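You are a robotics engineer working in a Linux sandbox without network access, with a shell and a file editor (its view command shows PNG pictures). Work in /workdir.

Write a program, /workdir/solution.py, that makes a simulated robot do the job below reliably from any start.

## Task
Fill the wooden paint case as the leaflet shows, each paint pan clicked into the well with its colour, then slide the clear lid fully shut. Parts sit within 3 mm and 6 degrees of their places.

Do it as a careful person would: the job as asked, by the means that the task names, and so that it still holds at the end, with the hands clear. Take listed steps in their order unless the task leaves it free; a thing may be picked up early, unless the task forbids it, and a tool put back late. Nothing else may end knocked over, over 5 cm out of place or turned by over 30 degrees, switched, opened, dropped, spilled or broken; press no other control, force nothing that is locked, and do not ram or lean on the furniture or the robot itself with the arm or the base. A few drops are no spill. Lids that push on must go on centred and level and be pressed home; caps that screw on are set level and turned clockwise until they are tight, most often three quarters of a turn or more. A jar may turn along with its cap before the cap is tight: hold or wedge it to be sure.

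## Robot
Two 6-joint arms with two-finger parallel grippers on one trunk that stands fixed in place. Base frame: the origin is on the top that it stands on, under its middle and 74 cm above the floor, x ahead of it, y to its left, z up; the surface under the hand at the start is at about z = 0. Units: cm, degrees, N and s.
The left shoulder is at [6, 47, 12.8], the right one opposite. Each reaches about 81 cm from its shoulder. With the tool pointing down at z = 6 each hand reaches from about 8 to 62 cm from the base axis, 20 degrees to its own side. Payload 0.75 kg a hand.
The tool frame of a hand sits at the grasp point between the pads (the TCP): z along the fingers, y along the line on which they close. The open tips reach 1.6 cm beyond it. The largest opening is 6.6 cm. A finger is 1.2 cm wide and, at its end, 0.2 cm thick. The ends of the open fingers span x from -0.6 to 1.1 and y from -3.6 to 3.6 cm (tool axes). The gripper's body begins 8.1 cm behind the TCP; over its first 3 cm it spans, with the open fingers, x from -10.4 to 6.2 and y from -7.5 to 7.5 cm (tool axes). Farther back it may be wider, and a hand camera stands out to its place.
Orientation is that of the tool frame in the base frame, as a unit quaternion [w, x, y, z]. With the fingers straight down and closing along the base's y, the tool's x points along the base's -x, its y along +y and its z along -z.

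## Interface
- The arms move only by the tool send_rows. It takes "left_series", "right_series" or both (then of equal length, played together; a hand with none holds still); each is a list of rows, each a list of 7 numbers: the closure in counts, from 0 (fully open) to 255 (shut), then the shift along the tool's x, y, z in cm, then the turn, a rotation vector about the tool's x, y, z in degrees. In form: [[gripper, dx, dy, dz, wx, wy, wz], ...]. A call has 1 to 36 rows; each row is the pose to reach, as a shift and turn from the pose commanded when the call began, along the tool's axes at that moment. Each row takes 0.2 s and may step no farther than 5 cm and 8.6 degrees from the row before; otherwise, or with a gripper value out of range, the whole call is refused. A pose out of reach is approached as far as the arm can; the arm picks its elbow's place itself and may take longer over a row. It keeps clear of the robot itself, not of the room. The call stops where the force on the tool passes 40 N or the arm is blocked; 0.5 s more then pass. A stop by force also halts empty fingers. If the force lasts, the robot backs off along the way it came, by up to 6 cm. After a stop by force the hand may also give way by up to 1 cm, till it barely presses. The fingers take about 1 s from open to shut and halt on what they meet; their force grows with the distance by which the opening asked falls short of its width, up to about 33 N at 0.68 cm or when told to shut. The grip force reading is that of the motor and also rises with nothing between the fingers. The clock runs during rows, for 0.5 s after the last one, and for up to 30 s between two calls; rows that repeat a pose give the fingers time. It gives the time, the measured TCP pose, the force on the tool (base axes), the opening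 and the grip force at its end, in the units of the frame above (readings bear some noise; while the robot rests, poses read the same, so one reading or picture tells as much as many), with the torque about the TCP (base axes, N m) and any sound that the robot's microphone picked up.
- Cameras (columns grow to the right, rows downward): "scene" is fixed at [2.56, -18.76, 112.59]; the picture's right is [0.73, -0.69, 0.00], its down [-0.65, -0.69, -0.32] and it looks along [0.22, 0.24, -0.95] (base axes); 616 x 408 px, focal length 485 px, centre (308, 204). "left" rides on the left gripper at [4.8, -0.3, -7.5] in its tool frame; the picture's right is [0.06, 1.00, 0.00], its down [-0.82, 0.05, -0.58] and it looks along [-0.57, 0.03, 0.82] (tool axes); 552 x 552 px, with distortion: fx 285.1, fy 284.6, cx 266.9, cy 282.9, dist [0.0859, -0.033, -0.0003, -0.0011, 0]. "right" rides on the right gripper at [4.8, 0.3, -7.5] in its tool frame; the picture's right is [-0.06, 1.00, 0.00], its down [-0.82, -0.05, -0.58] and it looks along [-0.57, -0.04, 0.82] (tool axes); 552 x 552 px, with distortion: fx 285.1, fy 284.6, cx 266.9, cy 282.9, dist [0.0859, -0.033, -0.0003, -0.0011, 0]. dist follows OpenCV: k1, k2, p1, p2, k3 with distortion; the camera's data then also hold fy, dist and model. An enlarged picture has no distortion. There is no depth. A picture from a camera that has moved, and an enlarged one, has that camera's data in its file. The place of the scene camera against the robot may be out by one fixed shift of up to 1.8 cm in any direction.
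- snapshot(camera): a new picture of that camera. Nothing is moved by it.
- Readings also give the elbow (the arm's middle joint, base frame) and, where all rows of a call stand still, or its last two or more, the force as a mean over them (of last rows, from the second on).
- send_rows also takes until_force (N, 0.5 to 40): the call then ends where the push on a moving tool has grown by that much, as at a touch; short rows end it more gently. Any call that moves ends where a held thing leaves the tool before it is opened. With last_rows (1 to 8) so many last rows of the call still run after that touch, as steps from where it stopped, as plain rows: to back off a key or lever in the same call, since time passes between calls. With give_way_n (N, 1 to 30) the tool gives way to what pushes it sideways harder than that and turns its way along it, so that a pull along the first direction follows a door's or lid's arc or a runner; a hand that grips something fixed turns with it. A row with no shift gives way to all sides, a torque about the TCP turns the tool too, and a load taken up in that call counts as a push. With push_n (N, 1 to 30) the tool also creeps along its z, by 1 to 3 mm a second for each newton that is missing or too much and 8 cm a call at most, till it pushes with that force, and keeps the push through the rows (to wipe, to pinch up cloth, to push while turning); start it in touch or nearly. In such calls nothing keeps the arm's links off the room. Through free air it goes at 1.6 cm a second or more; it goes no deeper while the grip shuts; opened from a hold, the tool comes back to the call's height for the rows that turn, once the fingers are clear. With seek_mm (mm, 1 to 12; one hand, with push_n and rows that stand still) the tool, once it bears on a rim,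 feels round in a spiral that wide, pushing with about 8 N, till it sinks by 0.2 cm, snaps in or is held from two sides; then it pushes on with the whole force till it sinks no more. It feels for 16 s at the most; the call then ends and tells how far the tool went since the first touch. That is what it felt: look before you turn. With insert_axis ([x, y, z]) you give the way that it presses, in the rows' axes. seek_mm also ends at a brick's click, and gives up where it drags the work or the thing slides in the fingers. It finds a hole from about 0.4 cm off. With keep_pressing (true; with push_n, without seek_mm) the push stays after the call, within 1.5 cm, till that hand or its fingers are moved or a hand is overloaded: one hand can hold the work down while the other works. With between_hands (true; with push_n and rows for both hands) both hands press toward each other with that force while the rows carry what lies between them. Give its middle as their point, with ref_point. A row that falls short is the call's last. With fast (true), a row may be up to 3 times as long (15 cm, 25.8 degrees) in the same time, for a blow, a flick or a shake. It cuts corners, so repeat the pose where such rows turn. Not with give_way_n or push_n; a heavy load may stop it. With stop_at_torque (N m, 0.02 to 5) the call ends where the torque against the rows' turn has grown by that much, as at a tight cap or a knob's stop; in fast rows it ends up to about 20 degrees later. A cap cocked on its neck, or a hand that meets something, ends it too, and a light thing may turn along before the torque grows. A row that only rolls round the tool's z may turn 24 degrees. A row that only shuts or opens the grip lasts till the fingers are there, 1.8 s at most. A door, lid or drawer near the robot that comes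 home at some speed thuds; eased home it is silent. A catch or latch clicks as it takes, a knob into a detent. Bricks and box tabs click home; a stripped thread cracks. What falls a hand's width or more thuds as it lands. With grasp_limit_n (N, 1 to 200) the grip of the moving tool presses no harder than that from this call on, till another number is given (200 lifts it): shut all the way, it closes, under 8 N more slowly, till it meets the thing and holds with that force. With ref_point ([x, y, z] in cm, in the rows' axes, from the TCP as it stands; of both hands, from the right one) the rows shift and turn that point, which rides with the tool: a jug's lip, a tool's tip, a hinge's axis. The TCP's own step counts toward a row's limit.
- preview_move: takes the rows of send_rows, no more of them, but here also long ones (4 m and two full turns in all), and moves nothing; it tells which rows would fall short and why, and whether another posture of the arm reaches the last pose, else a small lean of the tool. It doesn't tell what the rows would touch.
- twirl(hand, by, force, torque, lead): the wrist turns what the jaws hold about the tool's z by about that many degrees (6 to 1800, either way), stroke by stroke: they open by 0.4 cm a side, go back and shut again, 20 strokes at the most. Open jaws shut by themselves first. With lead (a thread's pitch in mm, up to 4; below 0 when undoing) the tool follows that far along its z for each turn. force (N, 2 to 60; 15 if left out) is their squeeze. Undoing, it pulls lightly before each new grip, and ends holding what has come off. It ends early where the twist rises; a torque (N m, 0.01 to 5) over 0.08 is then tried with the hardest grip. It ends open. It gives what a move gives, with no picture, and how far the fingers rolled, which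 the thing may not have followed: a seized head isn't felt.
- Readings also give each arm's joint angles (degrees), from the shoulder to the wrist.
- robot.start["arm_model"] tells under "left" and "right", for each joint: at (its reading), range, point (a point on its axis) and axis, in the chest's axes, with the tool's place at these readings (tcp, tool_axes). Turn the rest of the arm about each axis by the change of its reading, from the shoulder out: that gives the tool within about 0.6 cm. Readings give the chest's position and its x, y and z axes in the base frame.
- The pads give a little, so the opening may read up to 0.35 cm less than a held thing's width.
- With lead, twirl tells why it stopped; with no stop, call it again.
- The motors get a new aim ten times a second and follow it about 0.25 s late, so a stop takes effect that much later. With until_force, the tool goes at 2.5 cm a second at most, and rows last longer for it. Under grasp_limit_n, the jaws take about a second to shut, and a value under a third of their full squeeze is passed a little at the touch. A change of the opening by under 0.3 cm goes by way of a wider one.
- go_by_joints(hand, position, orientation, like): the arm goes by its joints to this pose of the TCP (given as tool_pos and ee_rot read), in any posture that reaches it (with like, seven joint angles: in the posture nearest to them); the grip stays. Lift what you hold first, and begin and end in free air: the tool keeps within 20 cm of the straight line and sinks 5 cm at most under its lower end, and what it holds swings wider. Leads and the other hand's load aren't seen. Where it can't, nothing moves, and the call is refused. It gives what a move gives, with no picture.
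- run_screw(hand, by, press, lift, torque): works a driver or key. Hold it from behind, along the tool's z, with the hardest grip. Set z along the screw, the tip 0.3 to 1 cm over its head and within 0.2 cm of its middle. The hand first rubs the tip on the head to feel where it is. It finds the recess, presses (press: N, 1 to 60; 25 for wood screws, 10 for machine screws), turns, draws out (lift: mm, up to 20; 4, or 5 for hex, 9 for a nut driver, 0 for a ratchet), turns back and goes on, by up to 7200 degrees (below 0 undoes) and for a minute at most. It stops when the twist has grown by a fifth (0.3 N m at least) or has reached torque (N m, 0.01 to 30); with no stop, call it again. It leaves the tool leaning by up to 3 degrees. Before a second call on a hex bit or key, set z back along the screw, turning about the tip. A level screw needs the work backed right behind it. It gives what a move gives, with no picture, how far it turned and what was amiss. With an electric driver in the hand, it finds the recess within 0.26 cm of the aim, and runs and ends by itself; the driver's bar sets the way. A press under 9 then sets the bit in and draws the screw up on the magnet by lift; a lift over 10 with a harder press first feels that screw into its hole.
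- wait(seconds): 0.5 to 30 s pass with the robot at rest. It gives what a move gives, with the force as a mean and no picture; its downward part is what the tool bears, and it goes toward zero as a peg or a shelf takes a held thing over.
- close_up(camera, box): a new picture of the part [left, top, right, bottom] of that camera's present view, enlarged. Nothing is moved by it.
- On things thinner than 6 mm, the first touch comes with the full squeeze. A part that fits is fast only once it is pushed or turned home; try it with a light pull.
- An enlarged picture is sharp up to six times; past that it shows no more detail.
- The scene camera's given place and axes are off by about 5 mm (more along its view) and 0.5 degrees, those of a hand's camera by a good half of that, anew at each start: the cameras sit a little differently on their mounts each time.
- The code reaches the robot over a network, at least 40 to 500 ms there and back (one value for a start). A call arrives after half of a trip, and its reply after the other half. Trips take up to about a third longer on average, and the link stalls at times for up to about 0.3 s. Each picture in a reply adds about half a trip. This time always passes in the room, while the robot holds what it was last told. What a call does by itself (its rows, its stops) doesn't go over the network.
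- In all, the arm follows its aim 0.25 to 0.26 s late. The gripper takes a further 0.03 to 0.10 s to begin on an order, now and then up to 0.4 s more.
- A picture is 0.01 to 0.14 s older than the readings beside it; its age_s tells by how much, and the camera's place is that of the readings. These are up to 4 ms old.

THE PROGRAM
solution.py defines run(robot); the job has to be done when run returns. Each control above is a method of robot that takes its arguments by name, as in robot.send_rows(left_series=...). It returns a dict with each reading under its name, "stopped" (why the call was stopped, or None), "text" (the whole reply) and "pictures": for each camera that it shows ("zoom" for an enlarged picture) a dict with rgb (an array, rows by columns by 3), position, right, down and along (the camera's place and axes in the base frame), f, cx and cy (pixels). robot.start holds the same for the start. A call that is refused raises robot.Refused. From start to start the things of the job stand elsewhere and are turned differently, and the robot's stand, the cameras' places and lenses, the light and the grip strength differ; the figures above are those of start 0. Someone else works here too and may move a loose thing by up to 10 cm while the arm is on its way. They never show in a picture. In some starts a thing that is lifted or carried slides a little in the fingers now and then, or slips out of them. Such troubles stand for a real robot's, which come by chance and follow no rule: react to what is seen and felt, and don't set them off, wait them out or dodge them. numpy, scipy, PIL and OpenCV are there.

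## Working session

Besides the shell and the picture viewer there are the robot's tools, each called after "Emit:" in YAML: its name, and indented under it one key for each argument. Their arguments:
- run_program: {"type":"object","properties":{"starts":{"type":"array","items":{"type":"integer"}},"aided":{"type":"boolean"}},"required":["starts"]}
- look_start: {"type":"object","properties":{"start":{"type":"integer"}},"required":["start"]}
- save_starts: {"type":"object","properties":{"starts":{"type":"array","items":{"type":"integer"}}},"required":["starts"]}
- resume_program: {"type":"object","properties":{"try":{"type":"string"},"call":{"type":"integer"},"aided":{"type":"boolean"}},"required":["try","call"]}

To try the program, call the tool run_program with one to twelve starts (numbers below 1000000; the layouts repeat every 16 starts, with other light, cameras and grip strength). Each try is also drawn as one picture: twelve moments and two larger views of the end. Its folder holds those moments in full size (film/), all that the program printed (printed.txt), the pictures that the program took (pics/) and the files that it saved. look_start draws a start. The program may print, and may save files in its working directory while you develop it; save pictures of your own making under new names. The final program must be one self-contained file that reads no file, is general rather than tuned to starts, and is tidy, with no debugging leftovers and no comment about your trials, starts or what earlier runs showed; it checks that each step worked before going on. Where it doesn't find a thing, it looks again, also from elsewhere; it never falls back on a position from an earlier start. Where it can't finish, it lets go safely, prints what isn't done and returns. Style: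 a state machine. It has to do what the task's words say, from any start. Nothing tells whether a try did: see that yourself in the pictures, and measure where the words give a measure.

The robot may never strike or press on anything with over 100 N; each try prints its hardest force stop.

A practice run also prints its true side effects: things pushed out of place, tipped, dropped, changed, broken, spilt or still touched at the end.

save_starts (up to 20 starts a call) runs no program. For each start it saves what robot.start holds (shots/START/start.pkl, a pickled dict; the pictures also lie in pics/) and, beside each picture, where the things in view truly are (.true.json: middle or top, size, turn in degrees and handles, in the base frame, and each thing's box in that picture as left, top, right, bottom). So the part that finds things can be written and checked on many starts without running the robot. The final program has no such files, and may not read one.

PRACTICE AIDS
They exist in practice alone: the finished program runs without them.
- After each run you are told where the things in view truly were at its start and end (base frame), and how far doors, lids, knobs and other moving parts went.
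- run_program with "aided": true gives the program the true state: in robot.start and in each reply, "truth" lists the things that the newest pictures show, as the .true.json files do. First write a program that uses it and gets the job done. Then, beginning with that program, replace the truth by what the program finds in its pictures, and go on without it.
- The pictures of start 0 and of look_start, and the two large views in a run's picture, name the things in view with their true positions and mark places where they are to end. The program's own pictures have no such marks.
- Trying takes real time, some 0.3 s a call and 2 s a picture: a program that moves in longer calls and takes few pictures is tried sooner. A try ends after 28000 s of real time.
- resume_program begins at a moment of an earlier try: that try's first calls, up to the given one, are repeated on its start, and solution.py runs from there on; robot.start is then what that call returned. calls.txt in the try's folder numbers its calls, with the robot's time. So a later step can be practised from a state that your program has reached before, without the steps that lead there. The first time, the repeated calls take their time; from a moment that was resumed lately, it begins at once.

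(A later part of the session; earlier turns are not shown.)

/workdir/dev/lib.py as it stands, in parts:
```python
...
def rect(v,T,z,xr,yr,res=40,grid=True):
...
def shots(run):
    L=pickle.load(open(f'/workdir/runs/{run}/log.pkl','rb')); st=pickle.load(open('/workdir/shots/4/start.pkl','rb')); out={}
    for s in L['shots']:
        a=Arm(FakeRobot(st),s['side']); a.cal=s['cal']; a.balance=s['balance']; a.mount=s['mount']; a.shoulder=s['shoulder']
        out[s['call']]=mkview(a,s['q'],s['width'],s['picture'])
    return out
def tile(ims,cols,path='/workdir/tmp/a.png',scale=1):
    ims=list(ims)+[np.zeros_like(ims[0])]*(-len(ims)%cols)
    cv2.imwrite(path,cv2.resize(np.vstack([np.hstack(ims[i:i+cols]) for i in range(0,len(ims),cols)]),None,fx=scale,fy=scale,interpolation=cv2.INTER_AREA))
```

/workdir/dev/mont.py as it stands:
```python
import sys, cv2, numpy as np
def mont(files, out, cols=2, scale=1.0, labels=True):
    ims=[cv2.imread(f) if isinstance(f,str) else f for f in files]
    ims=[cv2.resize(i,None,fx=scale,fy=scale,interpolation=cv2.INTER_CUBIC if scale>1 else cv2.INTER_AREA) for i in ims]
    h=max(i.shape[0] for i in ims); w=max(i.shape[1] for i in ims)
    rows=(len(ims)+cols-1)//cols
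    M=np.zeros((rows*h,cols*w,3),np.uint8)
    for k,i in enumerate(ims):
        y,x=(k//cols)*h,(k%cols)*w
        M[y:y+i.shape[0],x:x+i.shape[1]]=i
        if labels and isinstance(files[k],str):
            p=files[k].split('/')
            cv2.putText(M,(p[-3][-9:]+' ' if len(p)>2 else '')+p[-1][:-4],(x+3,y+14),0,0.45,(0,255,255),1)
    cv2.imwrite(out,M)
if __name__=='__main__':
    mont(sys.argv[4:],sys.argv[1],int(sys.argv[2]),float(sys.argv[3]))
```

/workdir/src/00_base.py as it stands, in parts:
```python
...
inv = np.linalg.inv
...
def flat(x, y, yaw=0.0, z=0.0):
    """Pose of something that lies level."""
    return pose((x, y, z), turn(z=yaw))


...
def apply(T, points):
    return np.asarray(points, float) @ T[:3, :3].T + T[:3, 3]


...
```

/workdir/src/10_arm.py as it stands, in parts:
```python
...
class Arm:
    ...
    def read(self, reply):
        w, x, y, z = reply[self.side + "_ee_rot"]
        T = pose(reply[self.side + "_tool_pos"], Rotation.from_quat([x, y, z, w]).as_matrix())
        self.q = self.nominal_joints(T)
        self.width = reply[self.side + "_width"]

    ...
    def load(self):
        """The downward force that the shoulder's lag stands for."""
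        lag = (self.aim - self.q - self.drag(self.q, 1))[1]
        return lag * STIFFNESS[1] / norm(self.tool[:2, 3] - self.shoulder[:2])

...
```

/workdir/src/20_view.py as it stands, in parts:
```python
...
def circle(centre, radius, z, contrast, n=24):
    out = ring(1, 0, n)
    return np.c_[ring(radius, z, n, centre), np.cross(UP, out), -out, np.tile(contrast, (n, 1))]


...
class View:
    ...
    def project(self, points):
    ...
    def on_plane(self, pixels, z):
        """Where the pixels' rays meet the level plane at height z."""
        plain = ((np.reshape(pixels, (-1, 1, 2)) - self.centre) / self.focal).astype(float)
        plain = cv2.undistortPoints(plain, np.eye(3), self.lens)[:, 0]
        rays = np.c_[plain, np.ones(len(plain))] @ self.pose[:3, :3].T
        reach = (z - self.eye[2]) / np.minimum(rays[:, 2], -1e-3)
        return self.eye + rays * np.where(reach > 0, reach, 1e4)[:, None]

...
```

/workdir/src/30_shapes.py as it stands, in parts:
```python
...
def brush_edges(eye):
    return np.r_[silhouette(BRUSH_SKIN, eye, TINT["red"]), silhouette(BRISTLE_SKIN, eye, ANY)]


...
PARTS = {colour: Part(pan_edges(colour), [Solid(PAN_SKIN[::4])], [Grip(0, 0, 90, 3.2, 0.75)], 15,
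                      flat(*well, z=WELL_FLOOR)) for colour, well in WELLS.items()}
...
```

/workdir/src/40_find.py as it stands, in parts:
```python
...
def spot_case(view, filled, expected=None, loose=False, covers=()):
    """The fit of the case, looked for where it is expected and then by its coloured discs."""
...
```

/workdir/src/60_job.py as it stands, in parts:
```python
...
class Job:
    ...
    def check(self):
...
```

```bash
cd /workdir; for s in 0 1 7 12 13 14; do echo "== $s"; grep -E "Trouble|>> |truth (blue|eraser)|found|drag|misses|relay \[" runs/016_start$s/printed.txt | grep -v "heard: snap" | cut -c1-210 | head -40; done
```

```text
== 0
99/63 misses [ 4.  1.  5.  3.  2.  2.  4.  2.  2.  3.  3.  1.  1.  1.  2.  1.  1.  2.  2.  1.  1. 14.  2.  5.  1.  1.]
Trouble: the red is no longer where it was seen.
131/72 found [ 29.15  37.82   0.     0.     0.   103.21]
185/113 found [18.65 40.52  0.    0.    0.   68.6 ]
316/222    truth blue [ 0.01 -0.04  2.5 ] yaw -3.0 tilt 0 [1.7, 3.2] case [37.6, 20.8, 2.2] 89.0 0
Trouble: the eraser does not go down into its place.
Trouble: the eraser does not go down into its place.
437/313    truth eraser [ 8.19 -0.03  0.8 ] yaw -88.0 tilt 0 [0.0, 1.5] case [37.6, 20.8, 2.2] 89.0 0
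462/333    truth eraser [-0.11  0.03  2.5 ] yaw -1.0 tilt 0 [1.7, 3.2] case [37.6, 20.8, 2.2] 89.0 0
486/351    >> ['heard: pop']
Trouble: the brush does not sit in its place.
497/360 found [43.85 17.38  2.2   0.    0.   89.05]
507/367    >> ['stopped in row 4 (left hand): the held thing left the tool; the commanded pose is now the measured one']
Trouble: the brush was not lifted.
514/373 found [43.92 17.4   2.2   0.    0.   88.71]
541/396 plan lid right 0.28 [ 37.34 -20.07   2.15] pitch 0 relay [ 28.  -4.   0.   0.   0. 135.]
== 1
104/62 misses [ 2.  1.  1.  1.  1.  2.  6.  1.  1. 17.  1.  1.  2.  1.  1.  2.  1.  8.  3.  2.  2.  0.  1.]
298/195    truth blue [-0.06 -0.01  2.5 ] yaw 3.0 tilt 0 [1.7, 3.2] case [36.3, -0.8, 2.2] -5.0 0
Trouble: the palette does not go down into its place.
Trouble: the palette does not sit in its place.
402/272 found [ 44.26   0.79   2.2    0.     0.   173.58]
468/321    truth eraser [0.03 0.24 2.7 ] yaw -3.0 tilt 90 [1.7, 3.7] case [36.2, -1.0, 2.2] -5.0 0
499/339    >> ['heard: pop']
Trouble: the brush does not sit in its place.
510/348 found [33.51 -5.88  2.2   0.    0.   -5.4 ]
538/372 drag left 0.33 [-11.     1.7    4.3  127.28 127.28   0.  ] [ 32.35  -1.41   0.     0.     0.   -64.96]
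554/379 STATE drag_case lid
574/386 drag right 0.26 [  0.   -8.1   4.3 180.   -0.    0. ] [ 35.79   0.16   0.     0.     0.   -75.23]
590/393 STATE drag_case lid
602/399 drag right 0.18 [  0.   -8.1   4.3 180.   -0.    0. ] [ 35.22   1.71   0.     0.     0.   -78.86]
612/406 STATE drag_case lid
Trouble: the lid's nose does not lie on the ledge.
Trouble: the lid's nose does not lie on the ledge.
Trouble: the lid's nose does not lie on the ledge.
Trouble: the lid's nose does not lie on the ledge.
Trouble: the lid's nose does not lie on the ledge.
Trouble: the lid does not run in its grooves.
Trouble: the lid's nose does not lie on the ledge.
== 7
95/62 misses [2. 3. 2. 2. 2. 1. 2. 2. 2. 2. 0. 0. 2. 2. 2. 3. 2. 1. 2. 2. 2. 3. 0. 1.]
281/199    truth blue [ 0.  -0.   2.5] yaw -5.0 tilt 0 [1.7, 3.2] case [24.0, 4.0, 2.2] -90.0 0
338/240    >> ['stopped in row 10 (right hand): the held thing left the tool; the commanded pose is now the measured one']
Trouble: the right arm was stopped on its way.
345/246 found [  5.71 -20.43   0.     0.     0.   153.35]
395/287    truth eraser [-0.08 -0.03  2.5 ] yaw 0.0 tilt 0 [1.7, 3.2] case [23.9, 3.5, 2.2] -89.0 0
421/307    >> ['heard: pop']
== 12
109/62 misses [2. 1. 2. 2. 1. 3. 2. 4. 2. 2. 2. 0. 1. 2. 2. 1. 1. 2. 2. 7. 2. 2. 1. 1.]
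312/197    truth blue [-0.  -0.   2.5] yaw -6.0 tilt 0 [1.7, 3.2] case [34.0, 4.0, 2.2] -90.0 0
412/269    truth eraser [-0.02  0.13  2.7 ] yaw 0.0 tilt 7 [1.7, 3.7] case [33.7, 3.8, 2.2] -91.0 0
Trouble: no hand can take the brush to its place.
Trouble: no hand can take the brush to its place.
Trouble: no hand can take the brush to its place.
Trouble: no hand can take the brush to its place.
Trouble: no hand can take the brush to its place.
Trouble: no hand can take the brush to its place.
Trouble: no hand can take the brush to its place.
== 13
112/62 misses [ 2.  2.  2.  2.  2.  4.  6.  3.  3.  2.  1.  1.  2.  3.  2.  2.  9. 18.  6.  2.  2.  0.  0.]
312/195    truth blue [0.03 0.04 2.5 ] yaw -4.0 tilt 0 [1.7, 3.2] case [30.8, 10.9, 2.2] -4.0 0
349/222 plan palette right 1.83 [  6.85 -12.63   2.3 ] pitch 0 relay [ 24.  -4.   0.   0.   0. 135.]
455/286    truth eraser [-0.14  0.    2.5 ] yaw 0.0 tilt 0 [1.7, 3.2] case [31.0, 10.8, 2.2] -4.0 0
485/305    >> ['heard: pop']
489/309 drag left 0.18 [  0.4   8.1   4.3   0.  180.    0. ] [ 22.75  10.63   0.     0.     0.   -64.08]
502/317 STATE drag_case lid
521/324 drag left 0.05 [  0.4   8.1   4.3   0.  180.    0. ] [ 25.36   8.21   0.     0.     0.   -70.93]
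530/330 STATE drag_case lid
542/336 drag left 0.05 [  0.4  -8.1   4.3   0.  180.    0. ] [ 26.31   6.92   0.     0.     0.   -74.23]
552/343 STATE drag_case lid
Trouble: the brush does not sit in its place.
734/440    >> ["right hand out of reach, approached as far as the arm can: row 12 (row 12: the arm would meet the robot's body; short by 0.6 cm and 0.0 degrees)"]
798/474    >> ["left hand out of reach, approached as far as the arm can: row 21 (row 21: the arm would meet the robot's body; short by 1.6 cm and 0.0 degrees)"]
Trouble: the brush is not to be seen.
920/539    >> ["left hand out of reach, approached as far as the arm can: row 22 (row 22: the arm would meet the robot's body; short by 1.5 cm and 0.0 degrees)"]
985/573    >> ["right hand out of reach, approached as far as the arm can: row 12 (row 12: the arm would meet the robot's body; short by 0.4 cm and 0.0 degrees)"]
Trouble: the brush is not to be seen.
1104/638    >> ["right hand out of reach, approached as far as the arm can: row 12 (row 12: the arm would meet the robot's body; short by 0.4 cm and 0.0 degrees)"]
1168/672    >> ["left hand out of reach, approached as far as the arm can: row 22 (row 22: the arm would meet the robot's body; short by 1.6 cm and 0.0 degrees)"]
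Trouble: the brush is not to be seen.
1290/737    >> ["left hand out of reach, approached as far as the arm can: row 22 (row 22: the arm would meet the robot's body; short by 1.3 cm and 0.0 degrees)"]
1354/771    >> ["right hand out of reach, approached as far as the arm can: row 13 (row 13: the arm would meet the robot's body; short by 2.0 cm and 0.0 degrees)"]
Trouble: the brush is not to be seen.
1474/836    >> ["right hand out of reach, approached as far as the arm can: row 12 (row 12: the arm would meet the robot's body; short by 0.4 cm and 0.0 degrees)"]
1538/870    >> ["left hand out of reach, approached as far as the arm can: row 22 (row 22: the arm would meet the robot's body; short by 1.2 cm and 0.0 degrees)"]
Trouble: the brush is not to be seen.
1661/935    >> ["left hand out of reach, approached as far as the arm can: row 22 (row 22: the arm would meet the robot's body; short by 1.4 cm and 0.0 degrees)"]
1726/969    >> ["right hand out of reach, approached as far as the arm can: row 12 (row 12: the arm would meet the robot's body; short by 0.4 cm and 0.0 degrees)"]
Trouble: the brush is not to be seen.
== 14
106/62 misses [2. 1. 2. 3. 2. 2. 3. 4. 2. 1. 1. 2. 3. 2. 3. 3. 1. 2. 4. 1. 2. 2. 1. 1.]
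320/200    truth blue [ 0.06 -0.04  2.5 ] yaw -3.0 tilt 0 [1.7, 3.2] case [37.1, -5.6, 2.2] -75.0 0
418/273    truth eraser [ 0.08 -0.03  2.5 ] yaw 1.0 tilt 0 [1.7, 3.2] case [36.8, -5.9, 2.2] -75.0 0
448/293    >> ['heard: pop']
```

```bash
cd /workdir; show(){ awk -v a="$2" -v b="$3" '{split($1,t,"/"); if(t[2]!="") c=t[2]+0; if(c>=a&&c<=b) print}' runs/$1/printed.txt | cut -c1-200; }; declare -f show > dev/sh.sh; echo S1; show 016_start1 215 345 | grep -v "STATE \(choose\|approach\|grasp\)"; 
```

```text
S1
333/218 pressed [-0.05  0.06 -0.04  0.42  0.05 -0.07] 3.549047220697248 ['heard: snap']
334/219 pressed [-0.05  0.06 -0.04  0.56  0.15 -0.08] 8.867310546917022 ['heard: snap']
335/220 STATE check purple
337/222 case (array([ 0.02, -0.  , -0.03,  0.04,  0.02,  0.01]), np.float64(0.9), 536)
337/223    truth purple [ 0.03 -0.04  2.5 ] yaw -4.0 tilt 0 [1.7, 3.2] case [36.3, -0.8, 2.2] -5.0 0
337/223 seated purple [-0.01  0.01 -0.03  0.04  0.25 -0.  ] 1.0 48
337/223 plan palette right 3.68 [ 12.33 -21.85   2.2 ] pitch -35 relay False
345/226 part [ 0.09 -0.06 -0.05 -0.   -0.01  0.16] 1.0 89
349/228    lower [ 0.07  0.01  0.5  -0.02 -0.27 -0.05] 0.6
350/229    lower [-0.05 -0.08  0.17 -0.46  0.19  0.02] -0.9
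350/230    lower [0.02 0.08 0.02 0.14 0.03 0.07] 1.7
352/231 grasped [ 0.05  0.08  0.01  0.08 -0.11  0.12] 0.17
354/232 STATE carry palette
361/234 held [ 0.07 -0.   -0.41 -0.48 -2.88  0.35] 1.0 88
361/234 case (array([-0.05, -0.05,  0.01,  0.  , -0.04,  0.12]), np.float64(1.0), 76)
361/234 STATE insert palette
363/236 held [-0.01  0.   -0.01 -0.02  0.12  0.05] 1.0 88
363/236    lower [-0.08 -0.07  1.02 -0.04  0.34 -0.08] -1.0
364/237    lower [ 0.11  0.01  0.85  0.01 -0.13  0.05] -0.2
365/238    lower [-0.25  0.13  0.53  0.17  0.38 -0.04] 0.9
366/239    lower [-0.11  0.15  0.33  0.15 -0.01 -0.06] 1.6
367/240    lower [-0.04  0.19  0.34 -0.03 -0.01  0.14] 2.2
368/241    lower [-0.02  0.19  0.34 -0.07 -0.12  0.24] 4.4
369/242    lower [-0.01  0.19  0.35 -0.18 -0.11  0.21] 5.5
370/243    lower [-0.    0.18  0.35 -0.28  0.1   0.19] 6.2
370/243 left 0.4494256236993167 [-0.    0.18  0.45 -0.28  0.1   0.19]
Trouble: the palette does not go down into its place.
370/243 STATE recover palette
375/247 STATE carry palette
376/249 held [ 0.04 -0.03  0.01 -0.84 -1.69 -0.02] 1.0 90
376/249 case (array([ 0.03,  0.05, -0.05,  0.03,  0.09,  0.06]), np.float64(0.99), 69)
376/249 STATE insert palette
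378/251 held [-0.01 -0.    0.    0.33  0.21 -0.08] 1.0 90
378/251    lower [-0.06 -0.03  1.14 -0.39  0.13 -0.25] -1.2
379/252    lower [-0.18  0.04  0.75 -0.37  0.49  0.08] -0.3
380/253    lower [-0.16  0.09  0.43 -0.4   0.64  0.18] -0.1
381/254    lower [ 0.06  0.1   0.24 -0.11  0.02 -0.45] -0.3
382/255    lower [ 0.04  0.03  0.16 -0.57  0.24 -0.12] 0.4
383/256    lower [ 0.04  0.03  0.16 -0.7   0.39 -0.04] 0.7
384/257    lower [ 0.04  0.03  0.16 -0.7   0.39 -0.04] 1.8
385/258    lower [ 0.04  0.04  0.16 -0.7   0.39 -0.04] 2.7
386/259    lower [ 0.05  0.04  0.16 -0.59  0.49 -0.01] 4.2
387/260    lower [ 0.05  0.04  0.16 -0.81  0.4  -0.07] 4.1
388/261 left 0.26126838690155096 [ 0.06  0.05  0.26 -0.81  0.4  -0.07]
390/262 STATE check palette
391/264 case (array([ 0.01,  0.05, -0.08, -0.03, -0.02, -0.31]), np.float64(0.96), 314)
391/265    truth palette [-0.07  0.37  2.7 ] yaw 0.0 tilt 3 [1.7, 3.7] case [36.3, -0.8, 2.2] -5.0 0
391/265 seated palette [-0.02  0.3   0.18  1.79 -0.1  -0.17] 0.98 196
391/265 STATE inspect palette
396/267 case (array([ 0.1 , -0.02,  0.03, -0.04, -0.17,  0.12]), np.float64(0.91), 575)
396/267 seated red [-0.01 -0.04 -0.01 -0.25  0.08 -0.  ] 1.0 48
396/267 seated orange [ 0.   -0.05  0.01 -0.06  0.05 -0.  ] 1.0 48
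396/267 seated yellow [ 0.03 -0.04  0.01  0.01 -0.06  0.  ] 1.0 48
396/267 seated green [-0.   -0.02 -0.05 -0.4   0.16  0.  ] 1.0 48
396/267 seated blue [-0.   -0.02 -0.04 -0.3   0.04 -0.  ] 1.0 48
396/267 seated purple [ 0.02 -0.02 -0.03 -0.22 -0.17  0.  ] 1.0 48
396/267 seated palette [-0.    0.28  0.17  2.67 -0.96 -0.15] 0.99 167
Trouble: the palette does not sit in its place.
396/267 STATE recover palette
399/270 STATE search palette
402/272 case (array([-0.09,  0.  ,  0.01,  0.05, -0.1 , -0.05]), np.float64(0.86), 518)
402/272 found [ 44.26   0.79   2.2    0.     0.   173.58]
402/272    truth palette [-0.07  0.37  2.7 ] yaw 0.0 tilt 3 [1.7, 3.7] case [36.3, -0.8, 2.2] -5.0 0
402/272 plan palette left 2.75 [43.98  0.82  4.63] pitch 24 relay False
412/275 part [ 0.07  0.2  -0.21  0.2   0.06 -0.07] 0.64 135
415/277    lower [-0.13 -0.01  0.41  0.13  0.34 -0.02] -0.9
416/278    lower [ 0.07 -0.1   0.36 -0.16 -0.33  0.06] 1.4
417/279    lower [ 0.08  0.02 -0.04  0.23  0.09  0.02] -0.0
418/280 grasped [ 0.05  0.   -0.06  0.15  0.2  -0.12] 0.16
420/281 STATE carry palette
421/283 held [ 0.21  0.   -0.08  1.08 -6.08  0.17] 0.85 74
421/283 case (array([ 0.01, -0.05, -0.  , -0.04,  0.08,  0.07]), np.float64(0.97), 133)
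421/283 STATE insert palette
423/285 held [ 0.   -0.    0.02 -0.07 -0.4   0.08] 0.84 73
424/286    lower [-0.05  0.02  0.94 -0.12 -0.41 -0.04] 2.7
425/287    lower [-0.12  0.02  0.32  0.02 -0.06 -0.  ] 1.0
426/288    lower [-0.05 -0.08  0.3  -0.22 -0.18 -0.04] 2.8
427/289    lower [ 0.05 -0.11  0.21 -0.45 -0.17 -0.07] 4.4
428/290    lower [ 0.08 -0.1   0.21 -0.34 -0.29 -0.05] 5.3
429/291    lower [ 0.09 -0.1   0.21 -0.09 -0.19 -0.14] 4.8
430/292    lower [ 0.1  -0.1   0.21 -0.09 -0.19 -0.14] 5.9
431/293    lower [ 0.13 -0.12  0.21  0.1  -0.19  0.1 ] 4.7
432/294    lower [ 0.13 -0.12  0.21  0.14  0.16 -0.01] 4.3
433/295    lower [ 0.14 -0.12  0.22  0.36  0.26  0.12] 3.2
434/296 left 0.32012114017649906 [ 0.15 -0.12  0.32  0.47  0.26  0.13]
435/297 STATE check palette
437/299 case (array([ 0.04,  0.02, -0.01, -0.04,  0.16, -0.06]), np.float64(1.0), 200)
437/300    truth palette [-0.03 -0.02  2.5 ] yaw 0.0 tilt 0 [1.7, 3.2] case [36.3, -0.8, 2.2] -5.0 0
437/300 seated palette [-0.02 -0.08 -0.01 -0.16 -0.25 -0.14] 0.99 176
437/300 plan eraser right 2.99 [19.42 -9.15  2.3 ] pitch 0 relay False
446/303 part [ 0.04 -0.1  -0.07 -0.    0.    1.27] 1.0 73
449/305    lower [-0.1  -0.03  0.51  0.03 -0.02  0.01] 1.5
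450/306    lower [ 0.04 -0.09  0.1  -0.31  0.   -0.13] -0.5
452/307 grasped [ 0.03 -0.09  0.09 -0.3   0.11 -0.01] 1.89
453/308 STATE carry eraser
457/310 held [-0.01 -0.02 -0.19 -0.62  1.29  0.2 ] 1.0 46
457/310 case (array([ 0.02, -0.02, -0.03,  0.16,  0.02, -0.03]), np.float64(0.76), 92)
457/310 STATE insert eraser
459/312 held [ 0.01  0.   -0.02  0.14 -0.39 -0.  ] 1.0 46
462/314    lower [ 0.08 -0.07  0.87  0.16 -0.29 -0.1 ] -6.4
462/315    lower [ 0.06 -0.07  0.84  0.16 -0.29 -0.22] 0.7
463/316    lower [ 0.02 -0.08  0.4   0.27 -0.3  -0.05] 3.5
464/317    lower [-0.02 -0.04 -0.08  0.04 -0.18  0.16] 2.1
464/317 left 0.017462954749574072 [-0.02 -0.04  0.02  0.04 -0.18  0.16]
466/318 STATE check eraser
468/320 case (array([-0.05, -0.3 , -0.17,  0.11,  0.01,  0.2 ]), np.float64(0.86), 140)
468/321    truth eraser [0.03 0.24 2.7 ] yaw -3.0 tilt 90 [1.7, 3.7] case [36.2, -1.0, 2.2] -5.0 0
468/321 seated eraser [ 0.19 -0.05  0.01  0.13 -0.02 -2.75] 0.54 32
468/321 STATE inspect eraser
473/323 case (array([-0.01,  0.05,  0.02, -0.05,  0.02, -0.32]), np.float64(0.9), 543)
473/323 seated red [-0.01 -0.05 -0.01 -0.22  0.16 -0.  ] 1.0 48
473/323 seated orange [ 0.01 -0.04 -0.   -0.15  0.05  0.  ] 1.0 48
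473/323 seated yellow [ 0.02 -0.05 -0.   -0.13  0.   -0.  ] 1.0 48
473/323 seated green [-0.   -0.02 -0.05 -0.38  0.16  0.  ] 1.0 48
473/323 seated blue [ 0.01 -0.02 -0.03 -0.3  -0.06  0.  ] 1.0 48
473/323 seated purple [ 0.02 -0.03 -0.02 -0.32 -0.17 -0.  ] 1.0 48
473/323 seated palette [-0.01 -0.04 -0.01 -0.04 -0.69 -0.48] 1.0 167
473/323 seated eraser [ 0.15  0.06  0.02  0.05 -0.06 -2.5 ] 0.82 32
473/323 plan brush right 0.45 [17.92  5.71  1.88] pitch 0 relay False
476/325 part [ 0.1   0.05 -0.04 -0.01  0.05  0.21] 0.88 129
479/327    lower [-0.1  -0.01  0.5   0.11 -0.06  0.05] 1.5
480/328    lower [-0.06 -0.06  0.08 -0.06 -0.06  0.02] 1.6
482/329 grasped [-0.04 -0.08 -0.01 -0.14 -0.14  0.02] 1.12
483/330 STATE carry brush
491/332 held [ 0.05 -0.01 -0.07 -0.53  0.32  0.35] 0.89 89
491/332 case (array([ 0.04, -0.04,  0.01,  0.14,  0.02,  0.06]), np.float64(0.78), 101)
491/332 STATE insert brush
493/334 held [ 0.   -0.01  0.   -0.56 -0.01  0.04] 0.86 86
493/334    lower [-0.11 -0.09  1.29 -0.41 -0.06  0.19] 3.4
494/335    lower [-0.12 -0.07  0.7  -0.51  0.39  0.16] 0.5
495/336    lower [-0.03 -0.05  0.28 -0.62  0.5  -0.09] -1.3
496/337    lower [-0.01 -0.05 -0.03 -0.74  0.5   0.12] -1.2
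496/337 left 0.07127612974634526 [-0.01 -0.05  0.07 -0.74  0.5   0.12]
497/338 STATE check brush
499/339    >> ['heard: pop']
499/340 case (array([-0.16, -0.47, -0.02, -0.  , -0.11, -0.4 ]), np.float64(0.91), 286)
499/341    truth brush [0.11 0.05 2.5 ] yaw 0.0 tilt 0 [2.0, 3.1] case [36.1, -1.5, 2.2] -5.0 0
499/341 seated brush [ 0.11  0.07 -0.18 -0.   -0.42  0.58] 0.88 79
499/341 STATE inspect brush
503/343 case (array([-0.09, -0.04, -0.1 , -0.21,  0.  ,  0.14]), np.float64(0.93), 487)
503/343 seated red [-0.   -0.04 -0.01 -0.24  0.1  -0.  ] 1.0 48
503/343 seated orange [ 0.01 -0.04  0.   -0.1   0.07 -0.  ] 1.0 48
503/343 seated yellow [ 0.03 -0.04 -0.   -0.14  0.    0.  ] 1.0 48
503/343 seated green [-0.   -0.02 -0.04 -0.39  0.15  0.  ] 1.0 48
503/343 seated blue [-0.02 -0.   -0.01 -0.15 -0.01  0.  ] 1.0 48
503/343 seated purple [ 0.03 -0.01 -0.03 -0.28 -0.13 -0.  ] 1.0 48
503/343 seated palette [-0.01  0.01 -0.02 -0.11 -0.53 -0.24] 0.99 166
503/343 seated eraser [ 0.17  0.12  0.02  0.03 -0.06 -2.02] 0.82 32
503/343 seated brush [ 0.32  0.07 -0.03 -0.02  0.05 -0.2 ] 0.79 72
Trouble: the brush does not sit in its place.
503/343 STATE recover brush
```

```bash
cd /workdir; . dev/sh.sh; ls -l --time-style=full-iso runs/016_start*/film.png | cut -c30-; echo; show 016_start1 372 440 | grep -v "STATE \(choose\|approach\|grasp\)\|lower" | cut -c1-180 | head -90
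```

```text
640 1970-01-01 00:00:00.000000000 +0000 runs/016_start0/film.png
596 1970-01-01 00:00:00.000000000 +0000 runs/016_start1/film.png
314 1970-01-01 00:00:00.000000000 +0000 runs/016_start12/film.png
314 1970-01-01 00:00:00.000000000 +0000 runs/016_start13/film.png
679 1970-01-01 00:00:00.000000000 +0000 runs/016_start14/film.png
786 1970-01-01 00:00:00.000000000 +0000 runs/016_start7/film.png

538/372 case (array([-0.1 , -0.05, -0.01, -0.09, -0.05,  0.05]), np.float64(0.93), 486)
538/372 seated red [-0.   -0.04 -0.01 -0.27  0.09  0.  ] 1.0 48
538/372 seated orange [ 0.01 -0.05  0.   -0.05  0.06 -0.  ] 1.0 48
538/372 seated yellow [ 0.03 -0.04 -0.01 -0.29  0.01 -0.  ] 1.0 48
538/372 seated green [ 0.   -0.02 -0.05 -0.45  0.17  0.  ] 1.0 48
538/372 seated blue [-0.02 -0.   -0.01 -0.1   0.04  0.  ] 1.0 48
538/372 seated purple [ 0.02 -0.02 -0.03 -0.35 -0.19 -0.  ] 1.0 48
538/372 seated palette [-0.01  0.01 -0.01 -0.12 -0.6  -0.18] 1.0 167
538/372 seated eraser [ 0.17  0.12  0.02  0.03 -0.04 -1.99] 0.82 32
538/372 seated brush [ 0.07  0.11 -0.02 -0.04 -0.08 -0.46] 0.79 71
538/372 STATE take_case lid
538/372 drag left 0.33 [-11.     1.7    4.3  127.28 127.28   0.  ] [ 32.35  -1.41   0.     0.     0.   -64.96]
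548/375 case (array([0.  , 0.02, 0.03, 0.08, 0.05, 0.01]), np.float64(0.93), 199)
554/379 grasped [ 0.01  0.06 -0.03  0.4   0.05  0.13] 0.98
554/379 STATE drag_case lid
566/382    truth lid [ 21.14 -22.2    1.1 ] yaw -92.0 tilt 0 [0.0, 2.1] case [35.3, -0.1, 2.2] -45.0 0
570/384 STATE regain_case lid
574/386 case (array([ 0.29,  3.15, -0.02, -0.04, -0.01, 15.79]), np.float64(0.98), 314)
574/386 STATE take_case lid
574/386 drag right 0.26 [  0.   -8.1   4.3 180.   -0.    0. ] [ 35.79   0.16   0.     0.     0.   -75.23]
584/389 case (array([-0.01, -0.14, -0.04, -0.03, -0.03, -0.12]), np.float64(0.93), 163)
590/393 grasped [-0.   -0.07  0.06 -0.41  0.17  0.15] 0.97
590/393 STATE drag_case lid
596/395    truth lid [ 28.8  -14.29   1.1 ] yaw -73.0 tilt 0 [0.0, 2.1] case [34.9, 1.5, 2.2] -64.0 0
599/397 STATE regain_case lid
602/399 case (array([-1.21, -0.13, -0.1 ,  0.11, -0.01,  8.06]), np.float64(1.0), 375)
602/399 STATE take_case lid
602/399 drag right 0.18 [  0.   -8.1   4.3 180.   -0.    0. ] [ 35.22   1.71   0.     0.     0.   -78.86]
605/401 case (array([ 0.06, -0.  , -0.  ,  0.06, -0.01, -0.01]), np.float64(0.92), 163)
612/406 grasped [ 0.    0.04 -0.04 -0.39  0.29 -0.04] 0.97
612/406 STATE drag_case lid
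615/408    truth lid [31.47 -9.67  1.1 ] yaw -64.0 tilt 0 [0.0, 2.1] case [34.8, 2.3, 2.2] -73.0 0
618/410 STATE regain_case lid
621/412 case (array([-0.44, -0.13, -0.07, -0.  , -0.06,  3.36]), np.float64(0.99), 378)
621/412 plan lid right 0.33 [ 28.4  -37.79   2.15] pitch 0 relay False
626/414 part [ 0.06  0.12  0.05  0.09 -0.09 -0.02] 0.99 160
633/419 grasped [ 0.02  0.01 -0.07 -0.    0.44 -0.36] 1.52
635/420 STATE carry_lid lid
635/421 held [ 0.02  0.05 -0.11  0.69 -0.38 -0.1 ] 0.94 85
639/423 held [ 0.02 -0.03 -0.78 -0.6  -0.7   0.03] 0.97 91
644/424 STATE lay_lid lid
644/425 watch case (array([-0.01,  0.09, -0.04,  0.07, -0.11,  0.11]), np.float64(0.99), 229) lid [ 0.31 -0.07 -0.02 -0.24 -0.83 -0.02] 0.86 325
644/425    nose [12.83 -0.27  4.28] knob [33.82 -0.19  4.85] [-0.76 -1.54  0.22]
644/426    truth lid [23.   -0.08  5.7 ] yaw 1.0 tilt 1 [4.3, 7.0] case [34.8, 2.3, 2.2] -73.0 0
646/428 watch case (array([-0.04, -0.01, -0.05,  0.02, -0.13,  0.02]), np.float64(0.95), 219) lid [-0.09 -0.1  -0.07  0.12  0.03  0.08] 0.89 352
646/428    nose [10.94 -0.16  4.1 ] knob [31.94 -0.12  4.36] [-0.34 -0.72  0.11]
646/429    truth lid [21.17  0.07  5.4 ] yaw 1.0 tilt 1 [4.2, 6.5] case [34.8, 2.3, 2.2] -73.0 0
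648/431 watch case (array([-0.04, -0.  , -0.06,  0.03, -0.07, -0.01]), np.float64(0.99), 226) lid [-0.05 -0.01 -0.    0.01 -0.   -0.1 ] 0.91 373
648/431    nose [11.02  0.11  3.22] knob [32.01  0.05  3.7 ] [-0.01 -1.3  -0.15]
648/432    truth lid [21.23  0.26  4.6 ] yaw 0.0 tilt 1 [3.4, 5.8] case [34.8, 2.3, 2.2] -73.0 0
650/434 watch case (array([-0.02, -0.01, -0.07,  0.03, -0.02,  0.01]), np.float64(0.98), 224) lid [-0.03 -0.04  0.03 -0.06  0.12  0.13] 0.91 369
650/434    nose [10.99  0.11  3.22] knob [31.99  0.02  3.74] [-0.04 -1.39 -0.26]
650/435    truth lid [21.2   0.16  4.6 ] yaw 0.0 tilt 1 [3.4, 5.7] case [34.8, 2.3, 2.2] -73.0 0
652/437 watch case (array([-0.02, -0.  , -0.06,  0.02, -0.04, -0.02]), np.float64(0.98), 224) lid [-0.03 -0.01  0.12  0.02  0.85  0.13] 0.89 359
652/437    nose [10.98  0.11  3.2 ] knob [31.97  0.08  3.81] [ 0.08 -1.66 -0.09]
652/438    truth lid [21.13  0.29  4.6 ] yaw 0.0 tilt 1 [3.4, 5.8] case [34.8, 2.3, 2.2] -73.0 0
Trouble: the lid's nose does not lie on the ledge.
652/438 STATE recover lid
```

```bash
cd /workdir; . dev/sh.sh; grep -B14 "does not run" runs/016_start1/printed.txt | cut -c1-180; echo; show 016_start0 265 335 | grep -v "STATE \(choose\|approach\|grasp\)" | cut -c1-150
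```

```text
842/584 STATE lay_lid lid
842/585 watch case (array([-0.02,  0.06, -0.02,  0.08, -0.08,  0.1 ]), np.float64(0.99), 227) lid [ 0.39 -0.24  0.1  -0.2  -0.35 -0.35] 0.86 296
842/585    nose [12.79 -0.54  5.08] knob [33.79 -0.49  5.42] [-0.56 -0.92  0.13]
842/586    truth lid [23.01 -0.39  6.3 ] yaw 1.0 tilt 1 [5.2, 7.5] case [34.8, 2.3, 2.2] -73.0 0
844/588 watch case (array([-0.05,  0.01, -0.02,  0.05,  0.03,  0.05]), np.float64(0.99), 226) lid [-0.2   0.05 -0.05 -0.24 -0.09 -0.  ] 0.89 349
844/588    nose [10.82  0.02  4.04] knob [31.81  0.04  4.49] [-0.34 -1.21  0.04]
844/589    truth lid [21.    0.22  5.3 ] yaw 1.0 tilt 0 [4.2, 6.5] case [34.8, 2.3, 2.2] -73.0 0
846/591 watch case (array([-0.  , -0.  , -0.02,  0.04, -0.09, -0.01]), np.float64(0.99), 227) lid [-0.04 -0.06  0.1  -0.6   0.89  0.2 ] 0.89 342
846/591    nose [10.84 -0.2   3.5 ] knob [31.84 -0.14  3.6 ] [-0.98 -0.27  0.17]
846/592    truth lid [21.04  0.    4.6 ] yaw 1.0 tilt 1 [3.4, 5.9] case [34.8, 2.3, 2.2] -73.0 0
846/592 STATE enter_lid lid
849/594 watch case (array([-0.01, -0.  , -0.01,  0.06, -0.08,  0.  ]), np.float64(0.87), 199) lid [-0.06 -0.14  0.18  0.12  0.66  0.99] 0.9 343
849/594    nose [9.58 0.07 3.25] knob [30.58  0.25  3.52] [-0.19 -0.73  0.5 ]
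849/595    truth lid [19.77  0.29  4.5 ] yaw 1.0 tilt 0 [3.4, 5.6] case [34.8, 2.3, 2.2] -73.0 0
Trouble: the lid does not run in its grooves.

369/265    lower [-0.05 -0.02 -0.    0.63  1.13 -0.18] -2.2
369/265 left 0.09545246790999187 [-0.05 -0.02  0.1   0.63  1.13 -0.18]
371/266 STATE check palette
372/268 case (array([ 0.04,  0.03, -0.08,  0.05, -0.12,  0.09]), np.float64(0.91), 509)
372/269    truth palette [ 0.07 -0.06  2.5 ] yaw 0.0 tilt 0 [1.7, 3.2] case [37.6, 20.8, 2.2] 89.0 0
372/269 seated palette [ 0.03 -0.03 -0.02  0.14  0.1  -0.39] 0.97 174
372/269 plan eraser left 4.09 [ 12.63 -12.74   2.45] pitch 12 relay False
377/271 part [ 0.22 -0.05  0.01 -0.   -0.    0.38] 1.0 73
380/273    lower [-0.06  0.08  0.46  0.02  0.04 -0.21] 1.8
381/274    lower [-0.02 -0.02 -0.04 -0.15  0.04  0.04] 1.0
382/275 grasped [-0.01  0.04 -0.05  0.1   0.04  0.21] 1.89
384/276 STATE carry eraser
392/279 held [-0.11 -0.    0.13 -0.05  0.87  0.37] 1.0 44
392/279 case (array([-0.02, -0.04, -0.01,  0.25, -0.04, -0.05]), np.float64(0.83), 83)
392/279 STATE insert eraser
394/281 held [-0.02  0.01  0.03  0.46  0.24  0.05] 1.0 44
394/281    lower [ 0.04 -0.09  1.36 -0.42  0.46  0.22] -0.6
395/282    lower [-0.01 -0.02  0.97  0.45  0.46 -0.37] -0.7
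396/283    lower [ 0.05 -0.13  0.77  0.13  0.43 -0.04] 0.8
397/284    lower [ 0.03 -0.11  0.48  0.38  0.68 -0.09] 0.5
398/285    lower [ 0.04 -0.12  0.48  0.38  0.68 -0.09] 4.6
399/286    lower [ 0.04 -0.12  0.48  0.38  0.68 -0.09] 8.9
399/286 left 0.5798381942902923 [ 0.04 -0.12  0.58  0.38  0.68 -0.09]
Trouble: the eraser does not go down into its place.
399/286 STATE recover eraser
403/290 STATE carry eraser
413/293 held [ 0.01 -0.01 -0.3  -0.11 -0.01 -0.23] 1.0 45
413/293 case (array([-0.03,  0.  , -0.02,  0.02,  0.14, -0.04]), np.float64(0.86), 147)
413/293 STATE insert eraser
415/295 held [-0.01 -0.    0.01 -0.28  0.11 -0.  ] 1.0 45
415/295    lower [0.02 0.1  1.28 0.23 0.27 0.23] 0.1
416/296    lower [-0.06  0.04  0.85  0.27  0.53 -0.29] -1.0
417/297    lower [-0.07  0.01  0.56  0.27  0.89  0.  ] -1.4
418/298    lower [ 0.16 -0.02  0.45  0.27  0.41  0.14] 1.2
419/299    lower [ 0.19 -0.04  0.42  0.27  0.39 -0.02] 4.5
420/300    lower [ 0.18 -0.05  0.42  0.28  0.71 -0.14] 6.7
420/300 left 0.5170523703299129 [ 0.18 -0.05  0.52  0.28  0.71 -0.14]
Trouble: the eraser does not go down into its place.
420/300 STATE recover eraser
424/304 STATE put_aside eraser
424/304 STATE set_down eraser
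430/306 held [ 0.03  0.   -0.07  0.27  0.01 -0.06] 1.0 45
432/307    lower [0.01 0.04 0.94 0.02 0.02 0.11] -0.2
433/308    lower [-0.05  0.    0.54  0.09  0.46 -0.21] -2.0
434/309    lower [ 0.1  -0.08  0.33 -0.12  0.25  0.34] -1.0
434/310    lower [ 0.13 -0.06  0.3   0.14  0.14  0.02] 3.3
437/313    truth eraser [ 8.19 -0.03  0.8 ] yaw -88.0 tilt 0 [0.0, 1.5] case [37.6, 20.8, 2.2] 89.0 0
437/313 plan eraser left 1.74 [44.33 35.94  2.3 ] pitch 0 relay False
439/315 part [-0.01 -0.   -0.08 -0.    0.01  0.15] 1.0 73
442/317    lower [ 0.01 -0.07  0.49  0.04  0.11  0.17] -1.4
443/318    lower [ 0.01 -0.01  0.13  0.17  0.33 -0.17] -2.2
444/319    lower [ 0.05 -0.04 -0.06  0.17  0.45 -0.05] -3.9
446/320 grasped [ 0.06  0.03 -0.09  0.17  0.45  0.06] 1.88
447/321 STATE carry eraser
453/323 held [-0.07 -0.01  0.    0.11  1.07 -0.25] 1.0 43
453/323 case (array([ 0.02,  0.02, -0.03,  0.03, -0.05,  0.07]), np.float64(0.8), 142)
453/323 STATE insert eraser
455/325 held [-0.    0.    0.01 -0.5   0.46  0.33] 1.0 45
455/325    lower [-0.05 -0.03  1.4   0.67  0.48  0.04] 0.9
456/326    lower [ 0.01 -0.05  1.09  0.23  0.79  0.06] 0.6
457/327    lower [0.12 0.01 0.8  0.39 0.8  0.13] 0.4
458/328    lower [-0.02  0.07  0.48  0.72  1.12  0.05] 1.6
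459/329    lower [-0.02 -0.    0.04  0.89  1.44 -0.03] -1.6
459/329 left 0.1354896972514065 [-0.02 -0.    0.14  0.89  1.44 -0.03]
460/330 STATE check eraser
462/332 case (array([-0.04,  0.03, -0.02,  0.07, -0.03,  0.01]), np.float64(0.9), 410)
462/333    truth eraser [-0.11  0.03  2.5 ] yaw -1.0 tilt 0 [1.7, 3.2] case [37.6, 20.8, 2.2] 89.0 0
462/333 seated eraser [-0.07 -0.03 -0.03  0.06 -0.11 -0.79] 1.0 58
462/333 plan brush left 0.58 [17.21  5.42  1.88] pitch 0 relay False
466/335 part [ 0.07  0.02 -0.02 -0.    0.08 -0.01] 0.9 131
```

```bash
cd /workdir; for s in 0 1 7 13 14; do echo == $s; grep -E "truth brush|seated brush" runs/016_start$s/printed.txt | cut -c1-130|head -8; done
cat > tmp/v.py <<'EOF'
exec(open('/workdir/dev/lib.py').read())
def log(*a): pass
V=shots('016_start1'); C=pickle.load(open('runs/016_start1/check.pkl','rb'))
ims=[]
for call in (340,343):
    v=V[call]; case=C[max(k for k in C if k<=call+1)]['scene']['case']
    case=spot_case(v,list(PARTS)[:9],case).pose
    im=rect(v,case,2.5,(-11.5,11.5),(-7.5,-2.5),55)
    seat=case@PARTS['brush'].seat@flat(.11,0)
    e=brush_edges(apply(inv(seat),v.eye)); P=apply(inv(case),v.on_plane(v.project(apply(seat,e[:,:3])),2.5+case[2,3]))
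    for p in P: cv2.circle(im,(int((p[0]+11.5)*55),int((-2.5-p[1])*55)),1,(0,255,0),-1)
    ims.append(im)
tile(ims,1)
EOF
python3 tmp/v.py
```

```text
== 0
486/353    truth brush [ 0.09 -0.15  2.5 ] yaw 0.0 tilt 0 [2.0, 3.1] case [37.9, 20.7, 2.2] 89.0 0
486/353 seated brush [ 0.05 -0.1  -0.18  0.03 -0.54 -0.1 ] 0.96 90
491/355 seated brush [ 0.23 -0.12 -0.03  0.01  0.15  0.17] 0.85 70
497/360    truth brush [ 0.09 -0.15  2.5 ] yaw 0.0 tilt 0 [2.0, 3.1] case [37.9, 20.7, 2.2] 89.0 0
514/373    truth brush [ 0.09 -0.15  2.6 ] yaw 0.0 tilt 29 [1.7, 3.4] case [37.9, 20.7, 2.2] 89.0 0
536/394    truth brush [-0.1  0.   2.5] yaw 0.0 tilt 36 [1.7, 3.4] case [38.2, 20.6, 2.2] 90.0 0
536/394 seated brush [ 0.02 -0.02 -0.21  0.05  0.19  0.22] 0.93 107
541/396 seated brush [ 0.14 -0.05 -0.03 -0.01  0.24  0.33] 0.9 78
== 1
499/341    truth brush [0.11 0.05 2.5 ] yaw 0.0 tilt 0 [2.0, 3.1] case [36.1, -1.5, 2.2] -5.0 0
499/341 seated brush [ 0.11  0.07 -0.18 -0.   -0.42  0.58] 0.88 79
503/343 seated brush [ 0.32  0.07 -0.03 -0.02  0.05 -0.2 ] 0.79 72
510/348    truth brush [0.11 0.05 2.5 ] yaw 0.0 tilt 0 [2.0, 3.1] case [36.1, -1.5, 2.2] -5.0 0
533/370    truth brush [-0.1   0.13  2.5 ] yaw 0.0 tilt 0 [2.0, 3.1] case [36.0, -1.6, 2.2] -5.0 0
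533/370 seated brush [ 0.04  0.08 -0.18  0.18  0.16 -0.04] 1.0 125
538/372 seated brush [ 0.07  0.11 -0.02 -0.04 -0.08 -0.46] 0.79 71
== 7
421/309    truth brush [0.02 0.15 2.5 ] yaw 0.0 tilt 36 [1.7, 3.4] case [23.7, 3.5, 2.2] -89.0 0
421/309 seated brush [ 0.02  0.02 -0.16  0.03  0.05  0.29] 0.95 127
425/311 seated brush [ 0.1   0.04 -0.19 -0.29 -0.32  0.2 ] 0.87 121
468/346 seated brush [ 0.09  0.05 -0.17 -0.17 -0.33  0.05] 0.85 75
== 13
485/307    truth brush [-0.16 -0.02  2.5 ] yaw 0.0 tilt 0 [2.0, 3.1] case [31.0, 10.5, 2.2] -4.0 0
485/307 seated brush [ 0.06 -0.01 -0.18 -0.1   0.07  0.28] 0.99 121
489/309 seated brush [ 0.07 -0.06 -0.04 -0.01  0.47  0.23] 0.88 75
627/388 seated brush [ 0.43 -0.08 -0.09 -0.15  0.25  0.02] 0.78 109
== 14
448/295    truth brush [-0.06 -0.    2.5 ] yaw 0.0 tilt 0 [2.0, 3.1] case [36.5, -6.1, 2.2] -74.0 0
448/295 seated brush [ 0.01 -0.1  -0.16  0.1  -0.24  0.24] 0.96 134
453/297 seated brush [ 0.12 -0.08 -0.07  0.03 -0.02  0.18] 0.88 80
504/332 seated brush [ 0.2  -0.09 -0.02  0.01  0.07 -0.23] 0.8 69
```

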